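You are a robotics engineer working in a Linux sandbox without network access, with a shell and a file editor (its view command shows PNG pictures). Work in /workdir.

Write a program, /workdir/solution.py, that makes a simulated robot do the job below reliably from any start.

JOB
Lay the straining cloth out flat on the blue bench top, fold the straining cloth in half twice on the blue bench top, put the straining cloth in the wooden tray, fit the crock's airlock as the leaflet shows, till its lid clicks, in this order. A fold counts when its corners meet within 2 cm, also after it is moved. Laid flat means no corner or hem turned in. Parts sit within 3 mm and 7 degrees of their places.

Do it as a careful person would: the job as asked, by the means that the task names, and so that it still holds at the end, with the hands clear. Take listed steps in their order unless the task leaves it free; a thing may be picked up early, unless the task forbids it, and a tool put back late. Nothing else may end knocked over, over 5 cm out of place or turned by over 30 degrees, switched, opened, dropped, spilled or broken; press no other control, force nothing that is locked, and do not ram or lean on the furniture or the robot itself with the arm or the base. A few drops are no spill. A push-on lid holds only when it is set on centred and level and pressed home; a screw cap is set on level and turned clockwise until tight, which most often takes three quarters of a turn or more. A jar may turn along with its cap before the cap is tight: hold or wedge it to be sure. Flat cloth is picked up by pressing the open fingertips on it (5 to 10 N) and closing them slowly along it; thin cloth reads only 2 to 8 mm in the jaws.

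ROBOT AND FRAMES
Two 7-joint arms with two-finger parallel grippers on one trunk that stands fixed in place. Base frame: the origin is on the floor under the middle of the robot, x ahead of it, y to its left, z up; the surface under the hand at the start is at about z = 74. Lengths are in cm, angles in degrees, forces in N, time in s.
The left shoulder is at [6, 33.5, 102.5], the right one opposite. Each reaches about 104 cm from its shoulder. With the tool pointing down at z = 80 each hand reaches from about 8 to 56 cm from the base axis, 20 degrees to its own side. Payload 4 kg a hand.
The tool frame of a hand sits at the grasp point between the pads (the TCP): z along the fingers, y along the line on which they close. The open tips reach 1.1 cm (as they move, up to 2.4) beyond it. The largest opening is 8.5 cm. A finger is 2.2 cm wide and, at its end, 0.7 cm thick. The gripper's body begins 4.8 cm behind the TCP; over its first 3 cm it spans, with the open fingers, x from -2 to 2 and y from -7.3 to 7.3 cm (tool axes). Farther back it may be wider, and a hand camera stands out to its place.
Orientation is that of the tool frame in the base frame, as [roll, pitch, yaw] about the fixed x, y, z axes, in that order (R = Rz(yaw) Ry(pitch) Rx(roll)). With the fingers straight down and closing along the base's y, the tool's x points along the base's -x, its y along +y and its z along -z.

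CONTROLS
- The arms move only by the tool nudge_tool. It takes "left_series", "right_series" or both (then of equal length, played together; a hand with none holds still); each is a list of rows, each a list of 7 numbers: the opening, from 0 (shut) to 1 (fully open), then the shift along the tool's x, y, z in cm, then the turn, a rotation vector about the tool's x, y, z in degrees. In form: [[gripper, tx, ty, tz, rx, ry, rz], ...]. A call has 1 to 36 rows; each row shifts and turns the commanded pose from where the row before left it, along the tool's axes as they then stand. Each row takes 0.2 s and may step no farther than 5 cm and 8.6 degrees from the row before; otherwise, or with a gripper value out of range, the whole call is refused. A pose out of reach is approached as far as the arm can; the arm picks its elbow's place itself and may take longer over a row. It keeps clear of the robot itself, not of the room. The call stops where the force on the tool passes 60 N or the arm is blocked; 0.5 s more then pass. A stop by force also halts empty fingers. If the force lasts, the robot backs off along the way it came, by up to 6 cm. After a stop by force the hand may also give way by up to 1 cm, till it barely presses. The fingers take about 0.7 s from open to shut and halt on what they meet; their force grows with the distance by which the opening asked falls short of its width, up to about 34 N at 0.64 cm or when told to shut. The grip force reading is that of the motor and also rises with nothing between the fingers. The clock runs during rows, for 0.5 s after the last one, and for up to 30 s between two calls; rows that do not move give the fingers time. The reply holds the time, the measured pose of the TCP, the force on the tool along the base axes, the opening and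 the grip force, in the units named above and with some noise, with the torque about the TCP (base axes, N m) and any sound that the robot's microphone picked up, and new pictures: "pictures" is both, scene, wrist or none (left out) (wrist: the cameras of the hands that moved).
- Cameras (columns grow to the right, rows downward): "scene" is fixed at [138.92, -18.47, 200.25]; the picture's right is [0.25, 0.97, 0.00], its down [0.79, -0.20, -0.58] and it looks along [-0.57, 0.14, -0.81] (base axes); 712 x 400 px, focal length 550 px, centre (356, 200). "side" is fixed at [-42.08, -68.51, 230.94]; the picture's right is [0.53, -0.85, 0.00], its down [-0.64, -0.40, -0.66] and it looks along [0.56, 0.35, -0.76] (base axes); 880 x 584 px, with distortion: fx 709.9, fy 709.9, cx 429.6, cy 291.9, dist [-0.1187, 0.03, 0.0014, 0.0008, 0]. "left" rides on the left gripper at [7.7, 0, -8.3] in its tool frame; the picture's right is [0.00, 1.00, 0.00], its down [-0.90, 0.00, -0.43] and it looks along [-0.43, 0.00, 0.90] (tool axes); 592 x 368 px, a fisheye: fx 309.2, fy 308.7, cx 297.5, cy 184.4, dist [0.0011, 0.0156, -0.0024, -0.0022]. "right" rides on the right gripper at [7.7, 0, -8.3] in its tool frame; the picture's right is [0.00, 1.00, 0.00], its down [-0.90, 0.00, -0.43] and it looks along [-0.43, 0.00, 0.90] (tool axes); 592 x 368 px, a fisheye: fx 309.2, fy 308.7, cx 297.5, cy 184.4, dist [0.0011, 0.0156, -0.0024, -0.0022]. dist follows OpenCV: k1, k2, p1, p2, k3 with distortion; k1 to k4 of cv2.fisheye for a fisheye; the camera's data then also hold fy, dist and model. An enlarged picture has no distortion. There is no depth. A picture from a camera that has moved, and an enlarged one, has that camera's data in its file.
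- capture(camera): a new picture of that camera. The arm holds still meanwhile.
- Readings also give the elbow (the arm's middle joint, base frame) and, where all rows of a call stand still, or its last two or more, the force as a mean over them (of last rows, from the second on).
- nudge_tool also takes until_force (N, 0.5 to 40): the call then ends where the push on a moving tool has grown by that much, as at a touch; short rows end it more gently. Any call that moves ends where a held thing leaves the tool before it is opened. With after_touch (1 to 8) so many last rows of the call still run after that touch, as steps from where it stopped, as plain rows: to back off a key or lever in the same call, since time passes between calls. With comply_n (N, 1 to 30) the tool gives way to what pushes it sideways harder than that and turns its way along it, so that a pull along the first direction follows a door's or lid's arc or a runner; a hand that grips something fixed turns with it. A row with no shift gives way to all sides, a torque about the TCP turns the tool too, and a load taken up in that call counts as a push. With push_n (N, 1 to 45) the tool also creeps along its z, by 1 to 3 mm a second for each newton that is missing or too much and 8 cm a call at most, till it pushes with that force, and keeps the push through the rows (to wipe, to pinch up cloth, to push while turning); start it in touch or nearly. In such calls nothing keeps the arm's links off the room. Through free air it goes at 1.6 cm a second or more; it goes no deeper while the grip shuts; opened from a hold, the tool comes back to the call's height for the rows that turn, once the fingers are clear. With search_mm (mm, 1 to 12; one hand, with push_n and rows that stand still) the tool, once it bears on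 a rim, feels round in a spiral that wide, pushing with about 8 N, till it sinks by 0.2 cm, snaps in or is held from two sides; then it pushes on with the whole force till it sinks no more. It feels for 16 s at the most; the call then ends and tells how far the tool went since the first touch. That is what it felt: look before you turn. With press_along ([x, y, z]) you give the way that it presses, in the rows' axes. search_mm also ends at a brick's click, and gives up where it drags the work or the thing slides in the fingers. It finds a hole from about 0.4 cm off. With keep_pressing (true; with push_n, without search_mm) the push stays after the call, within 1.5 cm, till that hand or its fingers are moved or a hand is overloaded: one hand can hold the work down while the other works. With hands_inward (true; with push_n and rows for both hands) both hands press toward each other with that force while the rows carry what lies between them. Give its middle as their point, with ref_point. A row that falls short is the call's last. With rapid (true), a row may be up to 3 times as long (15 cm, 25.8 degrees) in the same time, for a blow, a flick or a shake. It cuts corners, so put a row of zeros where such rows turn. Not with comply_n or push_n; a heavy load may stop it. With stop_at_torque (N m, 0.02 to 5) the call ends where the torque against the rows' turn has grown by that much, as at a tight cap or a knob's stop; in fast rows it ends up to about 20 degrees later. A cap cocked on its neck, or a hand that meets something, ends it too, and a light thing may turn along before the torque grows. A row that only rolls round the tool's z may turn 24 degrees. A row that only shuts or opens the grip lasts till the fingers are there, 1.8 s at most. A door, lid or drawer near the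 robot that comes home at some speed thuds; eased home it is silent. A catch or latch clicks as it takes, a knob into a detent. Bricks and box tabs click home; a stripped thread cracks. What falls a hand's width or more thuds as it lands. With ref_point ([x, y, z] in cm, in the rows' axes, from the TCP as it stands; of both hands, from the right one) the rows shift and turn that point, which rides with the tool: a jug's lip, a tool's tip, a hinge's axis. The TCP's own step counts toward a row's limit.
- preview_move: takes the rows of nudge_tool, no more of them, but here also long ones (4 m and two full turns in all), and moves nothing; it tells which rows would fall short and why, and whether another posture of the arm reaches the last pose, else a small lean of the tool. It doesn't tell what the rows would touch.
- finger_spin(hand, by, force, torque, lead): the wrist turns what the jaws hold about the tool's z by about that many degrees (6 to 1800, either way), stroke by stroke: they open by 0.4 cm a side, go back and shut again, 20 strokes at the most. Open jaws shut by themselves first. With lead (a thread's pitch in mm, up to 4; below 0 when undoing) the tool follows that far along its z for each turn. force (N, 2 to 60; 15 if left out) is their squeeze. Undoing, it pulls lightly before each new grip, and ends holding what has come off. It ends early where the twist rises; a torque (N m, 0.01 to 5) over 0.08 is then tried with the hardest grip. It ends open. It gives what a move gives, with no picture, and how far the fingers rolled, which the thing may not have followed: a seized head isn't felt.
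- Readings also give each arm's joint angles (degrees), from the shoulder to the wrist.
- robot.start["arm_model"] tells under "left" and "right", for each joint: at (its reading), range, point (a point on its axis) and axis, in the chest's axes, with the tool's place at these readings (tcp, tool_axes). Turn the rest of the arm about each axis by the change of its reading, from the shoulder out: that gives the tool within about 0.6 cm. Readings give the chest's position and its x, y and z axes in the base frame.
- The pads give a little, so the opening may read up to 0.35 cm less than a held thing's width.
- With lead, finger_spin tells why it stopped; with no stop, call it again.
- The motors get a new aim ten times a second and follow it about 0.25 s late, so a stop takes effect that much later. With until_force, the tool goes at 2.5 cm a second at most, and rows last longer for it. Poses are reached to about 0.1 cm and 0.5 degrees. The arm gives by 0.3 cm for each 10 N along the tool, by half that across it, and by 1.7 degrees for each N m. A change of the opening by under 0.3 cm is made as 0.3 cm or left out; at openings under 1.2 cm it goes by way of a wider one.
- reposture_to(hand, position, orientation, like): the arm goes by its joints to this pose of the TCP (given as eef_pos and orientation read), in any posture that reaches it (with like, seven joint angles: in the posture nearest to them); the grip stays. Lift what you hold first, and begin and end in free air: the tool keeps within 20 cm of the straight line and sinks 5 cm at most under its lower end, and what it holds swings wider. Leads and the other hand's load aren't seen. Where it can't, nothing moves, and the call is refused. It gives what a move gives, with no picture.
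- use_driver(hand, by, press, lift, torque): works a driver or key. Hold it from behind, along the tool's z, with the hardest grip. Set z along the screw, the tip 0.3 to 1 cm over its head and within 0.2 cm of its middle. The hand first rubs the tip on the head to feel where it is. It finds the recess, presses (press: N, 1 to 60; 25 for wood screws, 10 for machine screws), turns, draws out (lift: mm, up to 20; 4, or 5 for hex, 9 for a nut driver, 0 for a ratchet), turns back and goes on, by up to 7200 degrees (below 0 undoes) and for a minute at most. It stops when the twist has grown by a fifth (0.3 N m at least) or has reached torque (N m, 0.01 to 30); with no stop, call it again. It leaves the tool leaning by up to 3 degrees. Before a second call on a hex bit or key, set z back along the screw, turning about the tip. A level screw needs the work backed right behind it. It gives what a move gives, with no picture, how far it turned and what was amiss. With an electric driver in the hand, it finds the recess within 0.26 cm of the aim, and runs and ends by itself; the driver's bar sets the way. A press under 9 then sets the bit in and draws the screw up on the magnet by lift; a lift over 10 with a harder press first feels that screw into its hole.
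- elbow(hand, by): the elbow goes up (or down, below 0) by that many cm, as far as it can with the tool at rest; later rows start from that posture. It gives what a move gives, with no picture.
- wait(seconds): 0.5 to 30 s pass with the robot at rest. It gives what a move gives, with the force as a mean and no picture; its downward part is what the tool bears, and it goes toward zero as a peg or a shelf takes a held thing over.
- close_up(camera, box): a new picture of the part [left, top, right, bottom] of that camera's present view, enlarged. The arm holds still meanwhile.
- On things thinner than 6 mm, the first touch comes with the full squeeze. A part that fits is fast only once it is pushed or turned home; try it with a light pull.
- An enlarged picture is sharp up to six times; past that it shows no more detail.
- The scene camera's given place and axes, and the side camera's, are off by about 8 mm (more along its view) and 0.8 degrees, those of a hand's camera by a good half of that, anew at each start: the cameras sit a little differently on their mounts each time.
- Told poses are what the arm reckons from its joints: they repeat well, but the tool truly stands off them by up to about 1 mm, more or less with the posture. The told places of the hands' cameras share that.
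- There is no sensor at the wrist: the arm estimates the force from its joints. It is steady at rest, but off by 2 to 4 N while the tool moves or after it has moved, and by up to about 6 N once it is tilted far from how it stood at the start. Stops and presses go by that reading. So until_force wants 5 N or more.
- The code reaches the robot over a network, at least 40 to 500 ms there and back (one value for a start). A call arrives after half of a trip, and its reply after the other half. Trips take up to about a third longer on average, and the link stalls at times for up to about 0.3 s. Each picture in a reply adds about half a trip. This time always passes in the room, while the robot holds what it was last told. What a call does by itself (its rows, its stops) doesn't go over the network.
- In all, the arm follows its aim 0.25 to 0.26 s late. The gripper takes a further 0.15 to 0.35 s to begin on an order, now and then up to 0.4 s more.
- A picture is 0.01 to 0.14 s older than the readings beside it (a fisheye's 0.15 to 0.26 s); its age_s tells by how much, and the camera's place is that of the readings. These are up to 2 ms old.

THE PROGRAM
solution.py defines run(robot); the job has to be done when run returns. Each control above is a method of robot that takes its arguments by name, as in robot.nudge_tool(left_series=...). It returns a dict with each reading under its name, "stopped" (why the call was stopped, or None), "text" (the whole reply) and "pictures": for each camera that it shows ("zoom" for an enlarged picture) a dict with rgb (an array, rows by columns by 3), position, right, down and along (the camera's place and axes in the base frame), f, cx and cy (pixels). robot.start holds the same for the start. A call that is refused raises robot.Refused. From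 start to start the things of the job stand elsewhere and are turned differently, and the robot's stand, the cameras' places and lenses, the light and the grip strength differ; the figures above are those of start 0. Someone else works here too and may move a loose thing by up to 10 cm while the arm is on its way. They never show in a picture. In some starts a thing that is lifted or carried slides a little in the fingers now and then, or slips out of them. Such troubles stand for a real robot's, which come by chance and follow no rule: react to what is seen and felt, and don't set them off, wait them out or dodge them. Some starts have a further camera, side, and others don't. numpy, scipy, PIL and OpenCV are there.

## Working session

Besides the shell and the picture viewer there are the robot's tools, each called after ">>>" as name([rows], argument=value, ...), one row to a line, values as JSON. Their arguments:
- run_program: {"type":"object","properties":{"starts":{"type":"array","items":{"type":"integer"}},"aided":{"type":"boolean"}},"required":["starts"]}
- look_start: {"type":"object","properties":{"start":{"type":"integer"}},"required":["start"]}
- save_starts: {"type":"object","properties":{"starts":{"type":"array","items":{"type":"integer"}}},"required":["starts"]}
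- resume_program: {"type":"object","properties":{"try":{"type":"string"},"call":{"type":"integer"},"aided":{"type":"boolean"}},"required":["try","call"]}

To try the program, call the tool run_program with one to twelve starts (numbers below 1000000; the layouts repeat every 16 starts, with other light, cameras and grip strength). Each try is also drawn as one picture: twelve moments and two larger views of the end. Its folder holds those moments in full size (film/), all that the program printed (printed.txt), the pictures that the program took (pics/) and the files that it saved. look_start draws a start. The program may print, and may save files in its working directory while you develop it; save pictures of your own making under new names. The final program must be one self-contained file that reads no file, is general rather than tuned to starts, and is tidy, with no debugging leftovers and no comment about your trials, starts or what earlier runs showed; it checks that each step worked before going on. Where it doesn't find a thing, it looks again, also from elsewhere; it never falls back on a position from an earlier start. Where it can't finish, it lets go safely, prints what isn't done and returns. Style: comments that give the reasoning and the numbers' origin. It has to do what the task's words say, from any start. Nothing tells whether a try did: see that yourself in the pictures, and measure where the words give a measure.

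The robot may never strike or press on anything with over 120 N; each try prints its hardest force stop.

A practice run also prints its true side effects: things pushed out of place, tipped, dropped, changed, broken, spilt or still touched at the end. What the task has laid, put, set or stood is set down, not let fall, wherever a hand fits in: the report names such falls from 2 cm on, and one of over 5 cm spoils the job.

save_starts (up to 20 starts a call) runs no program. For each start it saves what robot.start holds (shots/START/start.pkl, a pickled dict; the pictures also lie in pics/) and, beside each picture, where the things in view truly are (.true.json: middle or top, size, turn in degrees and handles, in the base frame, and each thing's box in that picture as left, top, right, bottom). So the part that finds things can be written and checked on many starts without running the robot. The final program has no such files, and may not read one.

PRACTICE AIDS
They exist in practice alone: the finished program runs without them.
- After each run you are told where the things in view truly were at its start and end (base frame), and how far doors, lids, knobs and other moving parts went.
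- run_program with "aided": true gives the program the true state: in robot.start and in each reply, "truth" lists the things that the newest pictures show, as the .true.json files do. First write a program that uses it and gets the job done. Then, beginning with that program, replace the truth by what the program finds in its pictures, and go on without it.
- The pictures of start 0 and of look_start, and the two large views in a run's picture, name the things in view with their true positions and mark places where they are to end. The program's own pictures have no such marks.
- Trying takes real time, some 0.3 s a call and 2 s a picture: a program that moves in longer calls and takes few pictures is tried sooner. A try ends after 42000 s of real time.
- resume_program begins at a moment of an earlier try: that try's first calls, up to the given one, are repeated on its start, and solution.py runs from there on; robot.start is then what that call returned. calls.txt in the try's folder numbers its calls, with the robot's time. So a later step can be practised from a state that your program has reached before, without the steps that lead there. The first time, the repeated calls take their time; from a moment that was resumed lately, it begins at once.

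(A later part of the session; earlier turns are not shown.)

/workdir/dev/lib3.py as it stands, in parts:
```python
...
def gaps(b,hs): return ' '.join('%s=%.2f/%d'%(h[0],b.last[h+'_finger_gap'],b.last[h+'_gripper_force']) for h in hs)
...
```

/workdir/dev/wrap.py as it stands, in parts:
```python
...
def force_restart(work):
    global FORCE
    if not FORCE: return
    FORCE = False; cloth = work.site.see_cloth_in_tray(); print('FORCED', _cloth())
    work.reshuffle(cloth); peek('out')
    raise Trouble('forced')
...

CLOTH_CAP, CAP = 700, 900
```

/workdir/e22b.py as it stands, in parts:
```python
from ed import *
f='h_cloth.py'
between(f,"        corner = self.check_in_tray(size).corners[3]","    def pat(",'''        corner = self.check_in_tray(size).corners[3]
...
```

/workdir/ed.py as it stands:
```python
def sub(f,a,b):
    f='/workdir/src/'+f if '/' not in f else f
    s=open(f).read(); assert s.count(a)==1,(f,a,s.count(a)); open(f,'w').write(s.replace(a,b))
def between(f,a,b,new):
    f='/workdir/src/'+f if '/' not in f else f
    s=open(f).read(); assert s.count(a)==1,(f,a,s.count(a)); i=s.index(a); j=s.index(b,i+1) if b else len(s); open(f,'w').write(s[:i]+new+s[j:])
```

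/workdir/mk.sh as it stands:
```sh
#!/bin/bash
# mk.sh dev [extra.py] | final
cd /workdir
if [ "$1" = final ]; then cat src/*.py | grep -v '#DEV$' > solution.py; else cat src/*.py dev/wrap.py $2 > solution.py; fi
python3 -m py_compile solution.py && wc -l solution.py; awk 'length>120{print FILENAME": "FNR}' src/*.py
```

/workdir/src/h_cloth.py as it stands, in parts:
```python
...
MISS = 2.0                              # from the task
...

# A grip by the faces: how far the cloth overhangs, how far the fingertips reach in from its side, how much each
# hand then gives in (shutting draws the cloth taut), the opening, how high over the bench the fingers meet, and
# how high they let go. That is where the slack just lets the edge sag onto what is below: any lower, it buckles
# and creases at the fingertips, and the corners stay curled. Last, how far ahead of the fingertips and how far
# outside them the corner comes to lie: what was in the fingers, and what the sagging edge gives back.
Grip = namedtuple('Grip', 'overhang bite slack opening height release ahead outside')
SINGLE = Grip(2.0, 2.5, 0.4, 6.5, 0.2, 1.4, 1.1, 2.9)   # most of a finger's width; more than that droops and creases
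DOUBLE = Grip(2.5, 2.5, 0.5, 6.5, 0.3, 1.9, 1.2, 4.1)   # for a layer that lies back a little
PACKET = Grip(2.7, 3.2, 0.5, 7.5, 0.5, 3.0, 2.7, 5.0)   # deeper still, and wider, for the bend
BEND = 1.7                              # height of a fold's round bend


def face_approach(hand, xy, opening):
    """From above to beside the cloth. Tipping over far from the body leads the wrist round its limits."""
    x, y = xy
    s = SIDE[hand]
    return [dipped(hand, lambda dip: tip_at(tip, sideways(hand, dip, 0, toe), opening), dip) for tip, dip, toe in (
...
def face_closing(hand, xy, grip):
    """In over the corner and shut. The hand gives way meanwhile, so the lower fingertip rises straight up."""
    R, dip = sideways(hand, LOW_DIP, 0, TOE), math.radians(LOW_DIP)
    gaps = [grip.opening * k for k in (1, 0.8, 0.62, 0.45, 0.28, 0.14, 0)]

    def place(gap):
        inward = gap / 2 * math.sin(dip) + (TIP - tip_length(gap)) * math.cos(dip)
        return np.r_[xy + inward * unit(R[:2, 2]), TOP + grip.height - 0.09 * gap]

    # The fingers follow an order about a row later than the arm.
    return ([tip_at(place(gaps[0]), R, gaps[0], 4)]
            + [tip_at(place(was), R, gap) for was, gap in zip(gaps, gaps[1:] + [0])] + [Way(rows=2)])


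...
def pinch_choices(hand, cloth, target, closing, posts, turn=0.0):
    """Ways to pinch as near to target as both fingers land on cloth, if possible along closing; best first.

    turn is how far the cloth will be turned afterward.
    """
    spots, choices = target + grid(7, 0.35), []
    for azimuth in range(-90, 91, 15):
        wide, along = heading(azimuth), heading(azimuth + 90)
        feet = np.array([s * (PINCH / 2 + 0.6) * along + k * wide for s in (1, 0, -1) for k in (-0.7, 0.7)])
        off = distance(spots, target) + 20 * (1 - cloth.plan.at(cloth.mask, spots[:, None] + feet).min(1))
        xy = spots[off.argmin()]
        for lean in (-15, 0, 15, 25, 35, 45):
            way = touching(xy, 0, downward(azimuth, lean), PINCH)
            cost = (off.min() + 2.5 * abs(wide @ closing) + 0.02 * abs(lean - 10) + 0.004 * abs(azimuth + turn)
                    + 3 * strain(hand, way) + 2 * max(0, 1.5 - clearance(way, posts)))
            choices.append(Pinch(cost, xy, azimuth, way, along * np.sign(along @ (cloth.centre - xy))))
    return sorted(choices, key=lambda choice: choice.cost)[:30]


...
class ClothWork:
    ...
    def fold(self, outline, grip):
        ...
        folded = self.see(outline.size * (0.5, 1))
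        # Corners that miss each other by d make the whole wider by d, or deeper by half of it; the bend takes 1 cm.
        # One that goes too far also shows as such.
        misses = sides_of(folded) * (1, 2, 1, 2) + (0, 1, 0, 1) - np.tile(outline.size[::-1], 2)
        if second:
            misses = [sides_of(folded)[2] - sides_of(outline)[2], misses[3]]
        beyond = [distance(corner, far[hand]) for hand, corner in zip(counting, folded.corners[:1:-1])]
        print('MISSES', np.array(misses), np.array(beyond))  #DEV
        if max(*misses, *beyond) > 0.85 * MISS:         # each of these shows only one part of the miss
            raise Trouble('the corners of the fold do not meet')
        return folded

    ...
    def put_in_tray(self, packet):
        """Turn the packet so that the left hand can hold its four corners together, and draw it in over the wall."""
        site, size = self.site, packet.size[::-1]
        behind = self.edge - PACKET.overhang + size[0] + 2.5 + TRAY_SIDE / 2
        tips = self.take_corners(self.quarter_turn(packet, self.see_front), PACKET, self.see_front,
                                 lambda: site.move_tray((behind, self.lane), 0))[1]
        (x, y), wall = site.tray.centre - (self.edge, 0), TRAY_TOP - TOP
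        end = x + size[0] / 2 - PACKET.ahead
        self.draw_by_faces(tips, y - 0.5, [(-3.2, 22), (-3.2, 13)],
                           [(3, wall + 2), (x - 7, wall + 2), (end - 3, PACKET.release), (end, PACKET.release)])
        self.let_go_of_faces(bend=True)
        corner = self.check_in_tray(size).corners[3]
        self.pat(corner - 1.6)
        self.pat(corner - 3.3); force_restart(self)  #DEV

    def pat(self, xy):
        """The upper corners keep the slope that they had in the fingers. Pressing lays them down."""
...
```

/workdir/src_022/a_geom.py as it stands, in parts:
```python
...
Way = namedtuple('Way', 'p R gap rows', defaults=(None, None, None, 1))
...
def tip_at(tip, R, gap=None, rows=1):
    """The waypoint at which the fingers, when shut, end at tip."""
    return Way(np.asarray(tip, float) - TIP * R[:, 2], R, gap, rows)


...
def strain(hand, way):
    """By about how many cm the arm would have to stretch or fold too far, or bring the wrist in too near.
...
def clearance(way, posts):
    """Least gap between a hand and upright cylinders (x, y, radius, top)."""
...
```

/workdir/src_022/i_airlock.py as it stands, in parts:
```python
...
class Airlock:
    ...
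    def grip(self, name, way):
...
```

```bash
cd /workdir; cat src/f_cloth_see.py; cat src/g_site.py
```

```text
# ------------------------------------------------------------------------------------------ seeing the cloth

WIDTH, LENGTH = 34.4, 39.0              # along the hems and between them
STRIPE = 3.9                            # from a hem to the middle of its pair of stripes
WHOLE = [(LENGTH, WIDTH), (WIDTH, LENGTH)]

# Corners go near left, near right, far right, far left. size is (depth, width), as it should be. The tips are
# where the cloth comes nearest to the corners, the gaps how near, and spill how far it sticks out of the rectangle.
Outline = namedtuple('Outline', 'corners angle size tips gaps spill')


def sides_of(outline):
    """Lengths of the near, right, far and left side."""
    return distance(outline.corners, np.roll(outline.corners, -1, 0))


def cloth_mask(plan, allowed):
    """The largest patch of cream with red stripes, out to the sharpest edge round it."""
    allowed = allowed & plan.seen
    stripes = plan.coloured((30, 70), 0.3) & allowed
    burnt = plan.rgb[..., :2].min(2) > 243              # in a bright picture the cream turns white
    pale = (plan.warm > 0.05) & (plan.strength < 0.42) & (abs(plan.red) < 0.16) & (plan.light > -0.7) | burnt
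    patches = plan.morph(pale & allowed | stripes, cv2.MORPH_CLOSE, 0.3)
    patches = plan.morph(patches, cv2.MORPH_OPEN, 0.4)          # without the joints of the floor
    core = largest(plan.morph(ndi.binary_fill_holes(patches), cv2.MORPH_OPEN, 1.0))
    if (core & pale).sum() < 50 * plan.density ** 2:
        return None
    # Glare turns the blue top grey, so only what is nearly as warm as the cloth, or clearly blue, is sure.
    cream, zone = np.percentile(plan.warm[core & pale], 60), plan.morph(core, cv2.MORPH_DILATE, 1.6)
    markers = np.zeros(core.shape, np.int32)
    wood = plan.morph(plan.coloured((5, 28), 0.45), cv2.MORPH_OPEN, 0.5)
    markers[(plan.warm < cream - 0.28) | wood | ~allowed | ~zone] = 1
    sure = pale & (plan.warm > cream - 0.09) | burnt | stripes
    markers[plan.morph(sure & patches & zone, cv2.MORPH_ERODE, 0.1)] = 2
    grown = cv2.watershed(np.ascontiguousarray(plan.rgb), markers) == 2
    return ndi.binary_fill_holes(largest(plan.morph(grown, cv2.MORPH_OPEN, 0.2)))


def corner_near(picture, guess, *sides):
    """The place near guess from which two edges of the cloth run along sides. Where none shows, guess itself."""
    plan, places, steps = Plan(picture, guess, 7, TOP + 0.2), guess + grid(2.5, 0.1), []
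    cream = np.clip((plan.warm + 0.28) / 0.5, 0, 1)     # 0 on the blue top
    for along, inward in (sides, sides[::-1]):
        line = places[:, None] + np.outer(np.arange(0.3, 2.8, 0.3), along)
        step = plan.at(cream, line + 0.2 * inward) - plan.at(cream, line - 0.2 * inward)
        steps.append((step * plan.at(plan.seen, line)).mean(1))
    best = np.argmax(sum(steps))
    return places[best] if min(step[best] for step in steps) > 0.2 else guess


class Cloth:
    """The cloth as one picture shows it."""

    def __init__(self, plan, mask):
        self.plan, self.mask = plan, mask
        self.open = mask.sum() / plan.density ** 2 / (WIDTH * LENGTH)
        self.centre = plan.points[mask].mean(0)
        self.rim = plan.rim(mask)
        red = plan.coloured((30, 70), 0.3) & plan.morph(mask, cv2.MORPH_ERODE, 0.2)
        self.stripes = plan.points[::2, ::2][red[::2, ::2]]

    def outline(self, sizes):
        """The rectangle of one of the sizes that most of the rim and the stripes agree with.

        The far side counts for less: it is the one that was held last, and may be turned in.
        """
        line, best = np.arange(-60, 60, 0.1), None

        def tally(places, blur):
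            return ndi.gaussian_filter1d(np.histogram(places, np.r_[line, 60])[0].astype(float), blur * 10)

        for angle in np.arange(-45, 45, 0.5):
            rim, stripes = (spun(points - self.centre, -angle) for points in (self.rim, self.stripes))
            rims, reds = [tally(each, 0.4) for each in rim.T], [tally(each, 0.9) for each in stripes.T]
            for size in sizes:
                score, middle = 0, []
                for span, edges, red, trust in zip(size, rims, reds, (0.5, 1)):
                    def at(values, offset):
                        return np.interp(line + offset, line, values)

                    below = np.cumsum(edges)
                    outside = at(below, -span / 2 - 1) + below[-1] - at(below, span / 2 + 1)
                    votes = at(edges, -span / 2) + trust * at(edges, span / 2) - 0.08 * outside
                    if span == LENGTH:
                        votes += at(red, STRIPE - span / 2) + at(red, span / 2 - STRIPE)
                    score += votes.max()
                    middle.append(line[votes.argmax()] + 0.05)
                if best is None or score > best[0]:
                    best = (score, angle, np.array(size), np.array(middle))
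        _, angle, size, middle = best
        rim = spun(self.rim - self.centre, -angle) - middle
        corners = np.array([self.corner(size / 2 - rim * signs, size) * -signs + size / 2 * signs
                            for signs in np.array([(-1, 1), (-1, -1), (1, -1), (1, 1)])])
        corners = self.centre + spun(corners + middle, angle)
        tips = self.rim[distance(self.rim[:, None], corners).argmin(0)]
        return Outline(corners, angle, size, tips, distance(tips, corners), (abs(rim) - size / 2).max())

    def front(self, depth):
        """An outline from the near side alone, which holds even where another side is turned in."""
        def straight_part(angle):
            x = spun(self.rim, -angle)[:, 0]
            lines = x.min() + np.arange(0, 3, 0.1)
            votes = np.exp(-((x[:, None] - lines) / 0.5) ** 2).sum(0)
            return votes.max(), angle, lines[votes.argmax()]

        _, angle, line = max(map(straight_part, np.arange(-30, 30, 0.5)))
        x, y = spun(self.rim, -angle).T
        strip, near = y[abs(x - line - 1.75) < 1.25], []
        for end, inward in ((strip.max(), -1), (strip.min(), 1)):
            beside = x[(abs(y - end - 4 * inward) < 2) & (x < line + 2.5)]
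            near.append((np.median(beside) if len(beside) else line, end))
        corners = spun(np.r_[near, np.array(near[::-1]) + (depth, 0)], angle)
        tips = self.rim[distance(self.rim[:, None], corners).argmin(0)]
        return Outline(corners, angle, np.array([depth, np.ptp(strip)]), tips, distance(tips, corners), 0.0)

    @staticmethod
    def corner(rim, size):
        """Where the two sides meet, with the rim given from the rectangle's corner inward. Cloth shears a little."""
        corner = np.zeros(2)
        for axis in (0, 1):
            along, off = rim[:, 1 - axis], rim[:, axis]
            near = (along > 2.5) & (along < min(14, size[1 - axis] - 2.5)) & (abs(off) < 2)
            if near.sum() > 70:
                line = np.polyfit(along[near], off[near], 1)
                if abs(line[0]) < 0.15 and np.std(off[near] - np.polyval(line, along[near])) < 0.2:
                    corner[axis] = line[1]
        return corner

    def hem_ends(self):
        """Both ends of the longest run of stripes that shows, left one first, with the way it runs there."""
        if len(self.stripes) < 20:
            return None
        tree = linkage(self.stripes, 'single')
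        runs = fcluster(tree, max(4.5, tree[-1, 2] - 0.01), 'distance')     # two hems at most; folds hide a few cm
        found = []
        for run in set(runs):
            points = self.stripes[runs == run]
            apart = distance(points[:, None], points[None])
            ends = [(points[apart[end] < 2.5].mean(0), unit(points[end] - points[apart[end] < 6].mean(0)))
                    for end in np.unravel_index(apart.argmax(), apart.shape)]
            found.append((apart.max(), sorted(ends, key=lambda end: -end[0][1])))
        length, ends = max(found, key=lambda each: each[0])
        return ends if length > 10 else None


# ------------------------------------------------------------------------------------------------ the bench

class Site:
    """The bench and what stands on it, as last seen."""

    def __init__(self, robot):
        self.arms = Arms(robot)
        self.eyes = Eyes(self.arms)
        self.bench = self.tray = self.heap = self.cloth_y = None
        self.things = {}

    def survey(self):
        """Find everything with both cameras, from further places if the first two don't show it all."""
        eyes = self.eyes
        for count, (x, y, turn) in enumerate([(52, 21, 90), (56, 21, 0), (66, 36, 0), (50, 36, 0), (66, 16, 0)]):
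            eyes.aim({hand: eyes.viewpoint(hand, (x, y * SIDE[hand], 122), -turn * SIDE[hand]) for hand in HANDS})
            for hand in HANDS:
                eyes.whole(hand)
            if count == 0:
                continue
            left, right = (eyes.calibrate(hand) for hand in HANDS)
            self.bench = bench = find_bench(left)
            if bench:
                self.tray = next(filter(None, (find_tray(picture, bench) for picture in right[::-1])), None)
                self.things = {}
                self.heap = self.cloth_in(right[-1], (bench.left + bench.right) / 2) or self.heap
            if bench and self.tray and self.heap:
                self.cloth_y = self.heap.centre[1]
                self.things = find_things(left, bench, [(*xy, 1.5, TOP + 4) for xy in self.heap.rim[::20]])
                if len(self.things) == len(LOOKS):
                    break
        if 'crock' not in self.things:
            raise Trouble('bench, tray, cloth and crock are not all to be seen')
        self.measure_edge()

    def measure_edge(self):
        """The fingers will work 3 mm from the bench's edge, so it is measured from close by."""
        for y in self.cloth_y + np.array([-16, -28, -4]):
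            edge = self.bench.edge
            self.eyes.aim({'right': self.eyes.viewpoint('right', (edge + 8, y, TOP + 25), lean=10)})
            picture = self.eyes.enlarged('right', (edge, y, TOP), 10)
            edge = edge_near(picture, edge, y + np.arange(-8, 8.1, 0.5), 2.5)
            if edge is not None:
                self.bench = self.bench._replace(edge=edge)
                return
        raise Trouble("the bench's edge is not to be seen")

    def posts(self):
        return posts_of(self.things) + tray_posts(self.tray)

    def cloth_in(self, picture, y, z=TOP + 0.1):
        """The cloth on the bench around y, if the picture shows it."""
        edge, right, left = self.bench
        plan = Plan(picture, (edge + 21, y), 27, z)
        posts = posts_of(self.things)
        if self.tray:
            posts += tray_posts(self.tray) + [(*self.tray.centre, TRAY_SIDE / 2, TRAY_TOP)]
        xs, ys = np.moveaxis(plan.points, -1, 0)
        leaflet = (xs > edge + LEAFLET - 1) & (ys > (left + right) / 2 + 6)
        overhang = (xs > edge - 4.5) & (plan.light > 0)     # the floor and the robot's stand are darker than the top
        mask = cloth_mask(plan, ((xs > edge) | overhang) & (ys > right + 0.3) & ~leaflet & ~plan.hidden_by(posts))
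        return None if mask is None else Cloth(plan, mask)

    def see_cloth(self):
        """The cloth from above, with the camera turned and set off so that its fingers are out of the way."""
        edge, right, left = self.bench
        places = [self.cloth_y, right + 63, right + 35]
        while places:
            y = places.pop(0)
            self.eyes.aim({'left': Arms.REST['left'],
                           'right': self.eyes.viewpoint('right', (edge + 19, y - 12, TOP + 52), 90)})
            picture = self.eyes.enlarged('right', (edge + 21, y, TOP), 27)
            cloth = self.cloth_in(picture, y)
            if cloth is None:
                continue
            if abs(cloth.rim[:, 1] - y).max() > 26 and abs(cloth.centre[1] - y) > 3 and places:
                places[0] = cloth.centre[1]             # it runs out of the picture
                continue
            # From this height the camera's tilt is worth 3 mm; the bench's edge in the same picture takes it out.
            covered = cloth.plan.points[cloth.mask & (cloth.plan.points[..., 0] < edge + 2), 1]
            free = [line for line in y + np.arange(-26, 26, 0.5) if not (abs(covered - line) < 1.5).any()]
            seen = edge_near(picture, edge, free, 1.2) if len(free) > 8 else None
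            if seen is not None:
                picture.position[0] += edge - seen
            self.cloth_y = cloth.centre[1]
            return self.cloth_in(picture, y, TOP + (0.1 if cloth.open > 0.45 else 0.6)) or cloth
        raise Trouble('the cloth is not to be seen on the bench')

    def see_things(self, skip, gap=OPEN):
        """Find the crock and the small things anew, from two sides."""
        edge, _, left = self.bench
        pictures = []
        for x, y in ((18, -44), (24, -22)):
            self.eyes.aim({'left': self.eyes.viewpoint('left', (edge + x, left + y, 122))._replace(gap=gap)})
            pictures.append(self.eyes.whole('left'))
        things = find_things(pictures, self.bench, skip=skip)
        if 'crock' not in things:
            raise Trouble('the crock is not to be seen')
        self.things = things

    def see_tray(self):
        """Find the tray anew, first where it should be. Returns the picture."""
        edge, right, _ = self.bench
        for x, y in (self.tray.centre, (edge + 42, right + 25), (edge + 28, right + 45)):
            self.eyes.aim({'left': Arms.REST['left'], 'right': self.eyes.viewpoint('right', (x - 9, y, 122))})
            picture = self.eyes.whole('right')
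            tray = find_tray(picture, self.bench)
            if tray:
                self.tray = tray
                return picture
        raise Trouble('the tray is not to be seen')

    def see_cloth_in_tray(self):
        self.see_tray()
        centre, angle, _ = self.tray
        plan = Plan(self.eyes.enlarged('right', np.r_[centre, TRAY_FLOOR], 16), centre, 16, TRAY_FLOOR + 0.6)
        mask = cloth_mask(plan, abs(spun(plan.points - centre, -angle)).max(2) < TRAY_SIDE / 2)
        return None if mask is None else Cloth(plan, mask)

    def move_tray(self, centre, angle, avoid=None):
        """Slide the tray by its left wall, taking hold away from the points to avoid. Returns a picture of it."""
        arms = self.arms
        for _ in range(4):
            picture = self.see_tray()
            tray = self.tray
            if distance(tray.centre, centre) < 2.5 and abs(tray.angle - angle) < 8:
                return picture

            def wall(along, centre=tray.centre, angle=tray.angle):
                return centre + spun((along, (tray.size[1] - TRAY_WALL) / 2), angle)

            along = -6 if avoid is None else max((-6, -9, -3, 0),
                                                 key=lambda along: min(3.5, distance(avoid, wall(along)).min()))
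            start, end = wall(along), wall(along, centre, angle)
            lean = min(range(0, 41, 2), key=lambda lean: sum(strain('right', above(xy, 1.6, downward(turn, lean)))
                                                             for xy, turn in ((start, tray.angle), (end, angle))))
            R = downward(tray.angle, lean)
            arms.go({'right': [eased('right', above(start, 20, R, 3.4)), above(start, 5, R, 3.4)]})
            if not arms.play({'right': [above(start, 1.6, R, 3.4)]}, 0.5, until_force=10):
                arms.play({'right': [Way(gap=0), Way()]})
            if abs(arms.gap('right') - TRAY_WALL) < 0.5:
                ways = [above(wall(along, tray.centre + (centre - tray.centre) * k, turn), 1.75, downward(turn, lean))
                        for k, turn in zip(np.linspace(0, 1, 5), np.linspace(tray.angle, angle, 5))]
                if not arms.play({'right': ways + [above(end, 1.6, ways[-1].R)]}, 2.2):
                    self.tray = tray._replace(centre=np.array(centre), angle=angle)
            arms.play({'right': [Way(gap=3.0), Way(), arms.raised('right', TOP + 10)]}, 3)
        raise Trouble('the tray could not be moved')
```

```bash
cd /workdir; cat > /tmp/e2.py <<'EOF'
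from ed import *
sub('h_cloth.py', "+ 3 * strain(hand, way) + 2 * max(0, 1.5 - clearance(way, posts)))", "+ 3 * strain(hand, way) + np.interp(clearance(way, posts), [-5, 0.3, 1.5], [100, 2.4, 0]))")
sub('h_cloth.py', "        self.pat(corner - 3.3); force_restart(self)  #DEV\n", "")
sub('h_cloth.py', """        if max(*misses, *beyond) > 0.85 * MISS:         # each of these shows only one part of the miss
""", """        if max(misses) > MISS or max(beyond) > MISS + 0.6:                  # the lower layer gets dragged on a little
""")
sub('h_cloth.py', """    # The fingers follow an order about a row later than the arm.
    return ([tip_at(place(gaps[0]), R, gaps[0], 4)]
            + [tip_at(place(was), R, gap) for was, gap in zip(gaps, gaps[1:] + [0])] + [Way(rows=2)])
""", """    # The fingers follow an order about a row later than the arm.
    shut, wait = [tip_at(place(was), R, gap) for was, gap in zip(gaps, gaps[1:] + [0])], [None] * grip.lead
    return [tip_at(place(gaps[0]), R, gaps[0], 4), *(shut + wait if hand == 'left' else wait + shut), Way(rows=2)]
""")
between('h_cloth.py', "# A grip by the faces:", "BEND = 1.7", '''# A grip by the faces:
#   overhang  of the cloth over the bench's edge
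#   bite      how far the fingertips reach in from the cloth's side
#   slack     how much each hand then gives in, since shutting draws the cloth taut
#   opening   of the fingers as they come in, and
#   height    over the bench at which they meet
#   lead      rows by which the left hand shuts first: squashing a bend, the right one drags a loose top layer
#   release   height at which the slack just lets the edge sag onto what is below; any lower, it buckles and creases
#             at the fingertips, and the corners stay curled
#   ahead     of the fingertips and
#   outside   them the corner then comes to lie: what was in the fingers, and what the sagging edge gives back
Grip = namedtuple('Grip', 'overhang bite slack opening height lead release ahead outside')
SINGLE = Grip(2.0, 2.5, 0.4, 6.5, 0.2, 0, 1.4, 1.1, 2.9)    # most of a finger's width; more droops and creases
DOUBLE = Grip(2.5, 2.5, 0.5, 6.5, 0.3, 4, 1.9, 1.2, 4.1)    # for a layer that lies back a little
PACKET = Grip(2.7, 3.2, 0.5, 7.5, 0.5, 4, 3.0, 2.7, 5.0)    # deeper still, and wider, for the bend
''')
EOF
python3 /tmp/e2.py; cat dev/x18.py; sed -n 1,60p mock2.py
```

```text
class Airlock:
    def __init__(s, site): pass
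    def fit(s, name): pass
CLOTH_CAP, CAP = 640, 680
import sys,pickle,json,types,collections
from dv import *
import kin,t4,builtins
import dv; G=dv.__dict__
G["peek"]=G["force_restart"]=G["note"]=G["wrists"]=G["_cloth"]=lambda *a:None; G["corner_near"]=lambda p,g,*a:g
NAMES={'crock':'cider crock','ring':'green neck ring','lid':'red airlock lid','block':'drilled block','bung':'rubber bung','cup':'airlock cup','float':'yellow float'}
LIM=np.array([175,126,175,141,175,117,175])
def where():
    f=sys._getframe(2); n=[]
    while f and f.f_code.co_name!='run':
        if f.f_code.co_name not in('play','go','go_warily','aim','<lambda>','g'): n.append(f.f_code.co_name)
        f=f.f_back
    return n[0] if n else 'run'
class Mock:
    class Refused(Exception): pass
    def __init__(s,i):
        s.T=pickle.load(open('/tmp/layouts.pkl','rb'))[i]; s.start=pickle.load(open('shots/%d/start.pkl'%i,'rb')); s.st=dict(s.start,stopped=None,text='snap'); s.bad=collections.defaultdict(float); s.times=collections.defaultdict(float)
        s.q={h:np.array(s.start[h+'_joint angles']) for h in HANDS}; tb=s.T['blue bench top_top']['top']; s.bench=Bench(tb[0]-34.8,tb[1]-62.8,tb[1]+62.8)
        s.things={n:np.array(s.T[m]['centre'][:2]) for n,m in NAMES.items()}; s.solid=0.3; s.site=None; s.name=None; s.lane=0; s.lanes=[]
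    def flag(s,k,v):
        if v>0: s.bad[k]=max(s.bad[k],round(float(v),1))
    def nudge_tool(s,**k):
        json.dumps(k); w=where(); hs=[h for h in HANDS if h+'_series' in k]; n=len(k[hs[0]+'_series']); assert 0<n<=36
        if w=='insert' and 'until_force' in k: pass
        cur={h:Way(np.array(s.st[h+'_eef_pos']),Rot.from_euler('xyz',s.st[h+'_orientation'],degrees=True).as_matrix(),s.st[h+'_finger_gap']) for h in HANDS}
        s.st['stopped']=None
        if w=='pinch_pass' and 'until_force' in k: n=max(1,n-3); s.st['stopped']='touch'
        for j in range(n):
            for h in hs:
                r=k[h+'_series'][j]; assert 0<=r[0]<=1 and np.linalg.norm(r[1:4])<=5 and np.linalg.norm(r[4:])<=8.6,r
                c=cur[h]; cur[h]=c=Way(c.p+c.R@r[1:4],c.R@Rot.from_rotvec(r[4:],degrees=True).as_matrix(),r[0]*8.5)
                q0=s.q[h]; s.q[h]=t4.ik(h,q0,c.p,c.R); e=distance(kin.fk(h,s.q[h])[0],c.p)*3
                s.flag((w,h,'ik'),e-1); s.flag((w,h,'jump'),abs(s.q[h]-q0).max()-45)
                for a in range(7): s.flag((w,h,'j%d'%(a+1)),abs(s.q[h][a])-LIM[a])
                if s.site and s.site.tray and w not in('insert','seat_home','push'):
                    s.flag((w,h,'things'),0.7-clearance(c,posts_of({a:b for a,b in s.site.things.items() if a!=s.name})))
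                    if os.environ.get('G') and clearance(c,posts_of({a:b for a,b in s.site.things.items() if a!=s.name}))<0.7:
                        C,r=hand_balls(c); gs=[(min(clearance(c,posts_of({a:b})) for _ in [0]),a) for a,b in s.site.things.items() if a!=s.name]; g,a=min(gs)
                        builtins.print('%.0f'%s.st['time'],w,h,j,n,a,round(g,1),'thing',(s.site.things[a]-(s.bench.edge,s.bench.left-62.8)).round(1),'tip',(c.p+2.4*c.R[:,2]-(s.bench.edge,s.bench.left-62.8,74)).round(1),'z',c.R[:,2].round(2))
                    if w!='move_tray': s.flag((w,h,'tray'),0.2-clearance(c,tray_posts(s.site.tray)))
                    if os.environ.get('T') and w!='move_tray' and clearance(c,tray_posts(s.site.tray))<0.2:
                        C,r=hand_balls(c); Pp=np.array(tray_posts(s.site.tray)); d=np.hypot(np.maximum(0,distance(C[:,None,:2],Pp[None,:,:2])-1.2),np.maximum(0,C[:,None,2]-TRAY_TOP))-r[:,None]; b=d.min(1).argmin()
                        builtins.print(w,h,'ball',b,(C[b]-np.r_[s.site.tray.centre,TRAY_TOP]).round(1),r[b],d.min().round(1))
                C,r=hand_balls(c); C,r=C[[3,4,8,9]+list(range(10,18))],r[[3,4,8,9]+list(range(10,18))]
                dx,dz=s.bench.edge-C[:,0],C[:,2]-TOP
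                s.flag((w,h,'bench'),0.1-(np.where((dx>0)&(dz>0),np.hypot(dx,dz),np.maximum(dx,dz))-r).min())
                gg=np.where((dx>0)&(dz>0),np.hypot(dx,dz),np.maximum(dx,dz))-r
                if os.environ.get('B') and gg.min()<0.1: builtins.print(w,h,j,n,'ball',gg.argmin(),gg.min().round(1),(c.p+2.4*c.R[:,2]-(s.bench.edge,0,74)).round(1),(C[gg.argmin()]-(s.bench.edge,0,74)).round(1))
                P=kin.fk(h,s.q[h])[2]; s.flag((w,h,'wall'),P[3:,1].max()+3-s.bench.left)
                s.flag((w,h,'trunk'),16-np.hypot(*P[5,:2]))
            s.flag((w,'hands'),1-arms_apart(arm_balls('left',cur['left']),arm_balls('right',cur['right'])))
            if os.environ.get('H') and arms_apart(arm_balls('left',cur['left']),arm_balls('right',cur['right']))<0: builtins.print('%.0f'%s.st['time'],w,hs,j,n,cur['left'].p.round(),cur['right'].p.round(),round(arms_apart(arm_balls('left',cur['left']),arm_balls('right',cur['right'])),1))
        for h in hs:
            s.st[h+'_eef_pos']=list(cur[h].p); s.st[h+'_orientation']=list(Rot.from_matrix(cur[h].R).as_euler('xyz',degrees=True)); s.st[h+'_joint angles']=list(s.q[h])
            solid={'move_tray':0.75}.get(w,0.3) if s.name is None else width_of(PARTS[s.name])
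            s.st[h+'_finger_gap']=max(solid,cur[h].gap); s.st[h+'_gripper_force']=22
        if os.environ.get('V'): builtins.print('%-16s'%w,*['%s %s p%s ey%.0f'%(h[0],s.q[h].round().astype(int).tolist(),cur[h].p.round().astype(int).tolist(),kin.fk(h,s.q[h])[2][3,1]) for h in hs])
        dt=n*0.2+0.75; s.st['time']+=dt; s.times[w]+=dt; assert s.st['time']<1900,s.out[:5]; return dict(s.st)
    def reposture_to(s,hand,position,orientation,like):
        s.flag(('reposture',hand,str(s.q[hand].round())),1); s.q[hand]=kin.ik(hand,like,np.array(position),downward(),40)[0]
```

```bash
cd /workdir; sed -i 's/^CLOTH_CAP, CAP = 700, 900/CLOTH_CAP, CAP = 740, 920/' dev/wrap.py; ./mk.sh dev; (OMP_NUM_THREADS=1 timeout 500 ./r.sh mock2.py 1 0 7 15 > /tmp/m1.txt 2>&1 &  OMP_NUM_THREADS=1 timeout 500 ./r.sh mock2.py 1 12 14 3 > /tmp/m2.txt 2>&1; wait); cut -c1-600 /tmp/m1.txt /tmp/m2.txt; cat r.sh
```

```text
2173 solution.py
7 edge 42.2 yb 5 lane -7 t 706 ['-13/50', '-7/50', '-7/50', '-7/50', '-7/50'] [('cup cost', 0.3), ('Done.',)] 
     grip.left.things=0.2
0 edge 37.2 yb -10 lane -7 t 702 ['-14/50', '-8/50', '-8/50', '-7/50', '-7/50'] [('Done.',)] 
     pinch.hands=1.2 turn_back.right.tray=0.1
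multiprocessing.pool.RemoteTraceback: 
"""
Traceback (most recent call last):
  File "/workdir/mock2.py", line 145, in one
    M=trial(*a); return dict(M.times)
  File "/workdir/mock2.py", line 77, in trial
    M=Mock(i); b=M.bench; e=b.edge; t=M.T['wooden tray_top']; tray=Tray(np.array(t['top'][:2]),wrap(t['yaw'],90),np.array([26.5,26.5]))
  File "/workdir/mock2.py", line 17, in __init__
    s.T=pickle.load(open('/tmp/layouts.pkl','rb'))[i]; s.start=pickle.load(open('shots/%d/start.pkl'%i,'rb')); s.st=dict(s.start,stopped=None,text='snap'); s.bad=collections.defaultdict(float); s.times=collections.defaultdict(float)
        ~~~~~~~~~~~~~~~~~~~~~~~~~~~~~~~~~~~~~~~~~~^^^
KeyError: 15
"""

The above exception was the direct cause of the following exception:

Traceback (most recent call last):
  File "/workdir/mock2.py", line 146, in <module>
    with Pool(os.cpu_count()) as p: r=p.map(one,[(i,int(sys.argv[1])) for i in (map(int,sys.argv[2:]) if sys.argv[2:] else range(15))])
                                      ~~~~~^^^^^^^^^^^^^^^^^^^^^^^^^^^^^^^^^^^^^^^^^^^^^^^^^^^^^^^^^^^^^^^^^^^^^^^^^^^^^^^^^^^^^^^^^^^^
KeyError: 15
14 edge 42.2 yb -5 lane -17 t 703 ['-20/66', '-19/50', '-19/50', '-17/50', '-17/50'] [('Done.',)] 
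     let_go.right.tray=0.7 let_go_of_faces.right.tray=0.2 turn_back.right.tray=1.7 draw_by_faces.left.tray=0.9 let_go_of_faces.left.tray=0.9 pat.left.tray=0.4
12 edge 42.2 yb -10 lane -7 t 706 ['-15/50', '-8/50', '-8/50', '-7/50', '-7/50'] [('Done.',)] 
     turn_back.right.tray=0.4 draw_by_faces.left.tray=0.0 let_go_of_faces.left.tray=0.0 pat.left.tray=0.0
3 edge 37.2 yb -5 lane -9 t 702 ['-17/50', '-9/50', '-9/50', '-9/50', '-9/50'] [('Done.',)] 
     pinch.hands=0.0 let_go.right.tray=0.3 let_go_of_faces.right.tray=0.1 turn_back.right.tray=1.7
{'survey': 7, 'measure_edge': 2, 'see_tray': 19, 'move_tray': 36, 'see_cloth': 57, 'pinch': 47, 'pinch_pass': 59, 'let_go': 9, 'slide': 67, 'take_corners': 59, 'elbow': 24, 'draw_by_faces': 32, 'let_go_of_faces': 22, 'rest': 23, 'turn_back': 51, 'fold': 28, 'pat': 9, 'see_things': 4, 'come_over': 19, 'grip': 24, 'fit': 18, 'sight': 6, 'insert': 24, 'seat_home': 16, 'push': 11, 'run': 2}
#!/bin/bash
cd /workdir; PYTHONPATH=/workdir:$PYTHONPATH python3 "$@"
```

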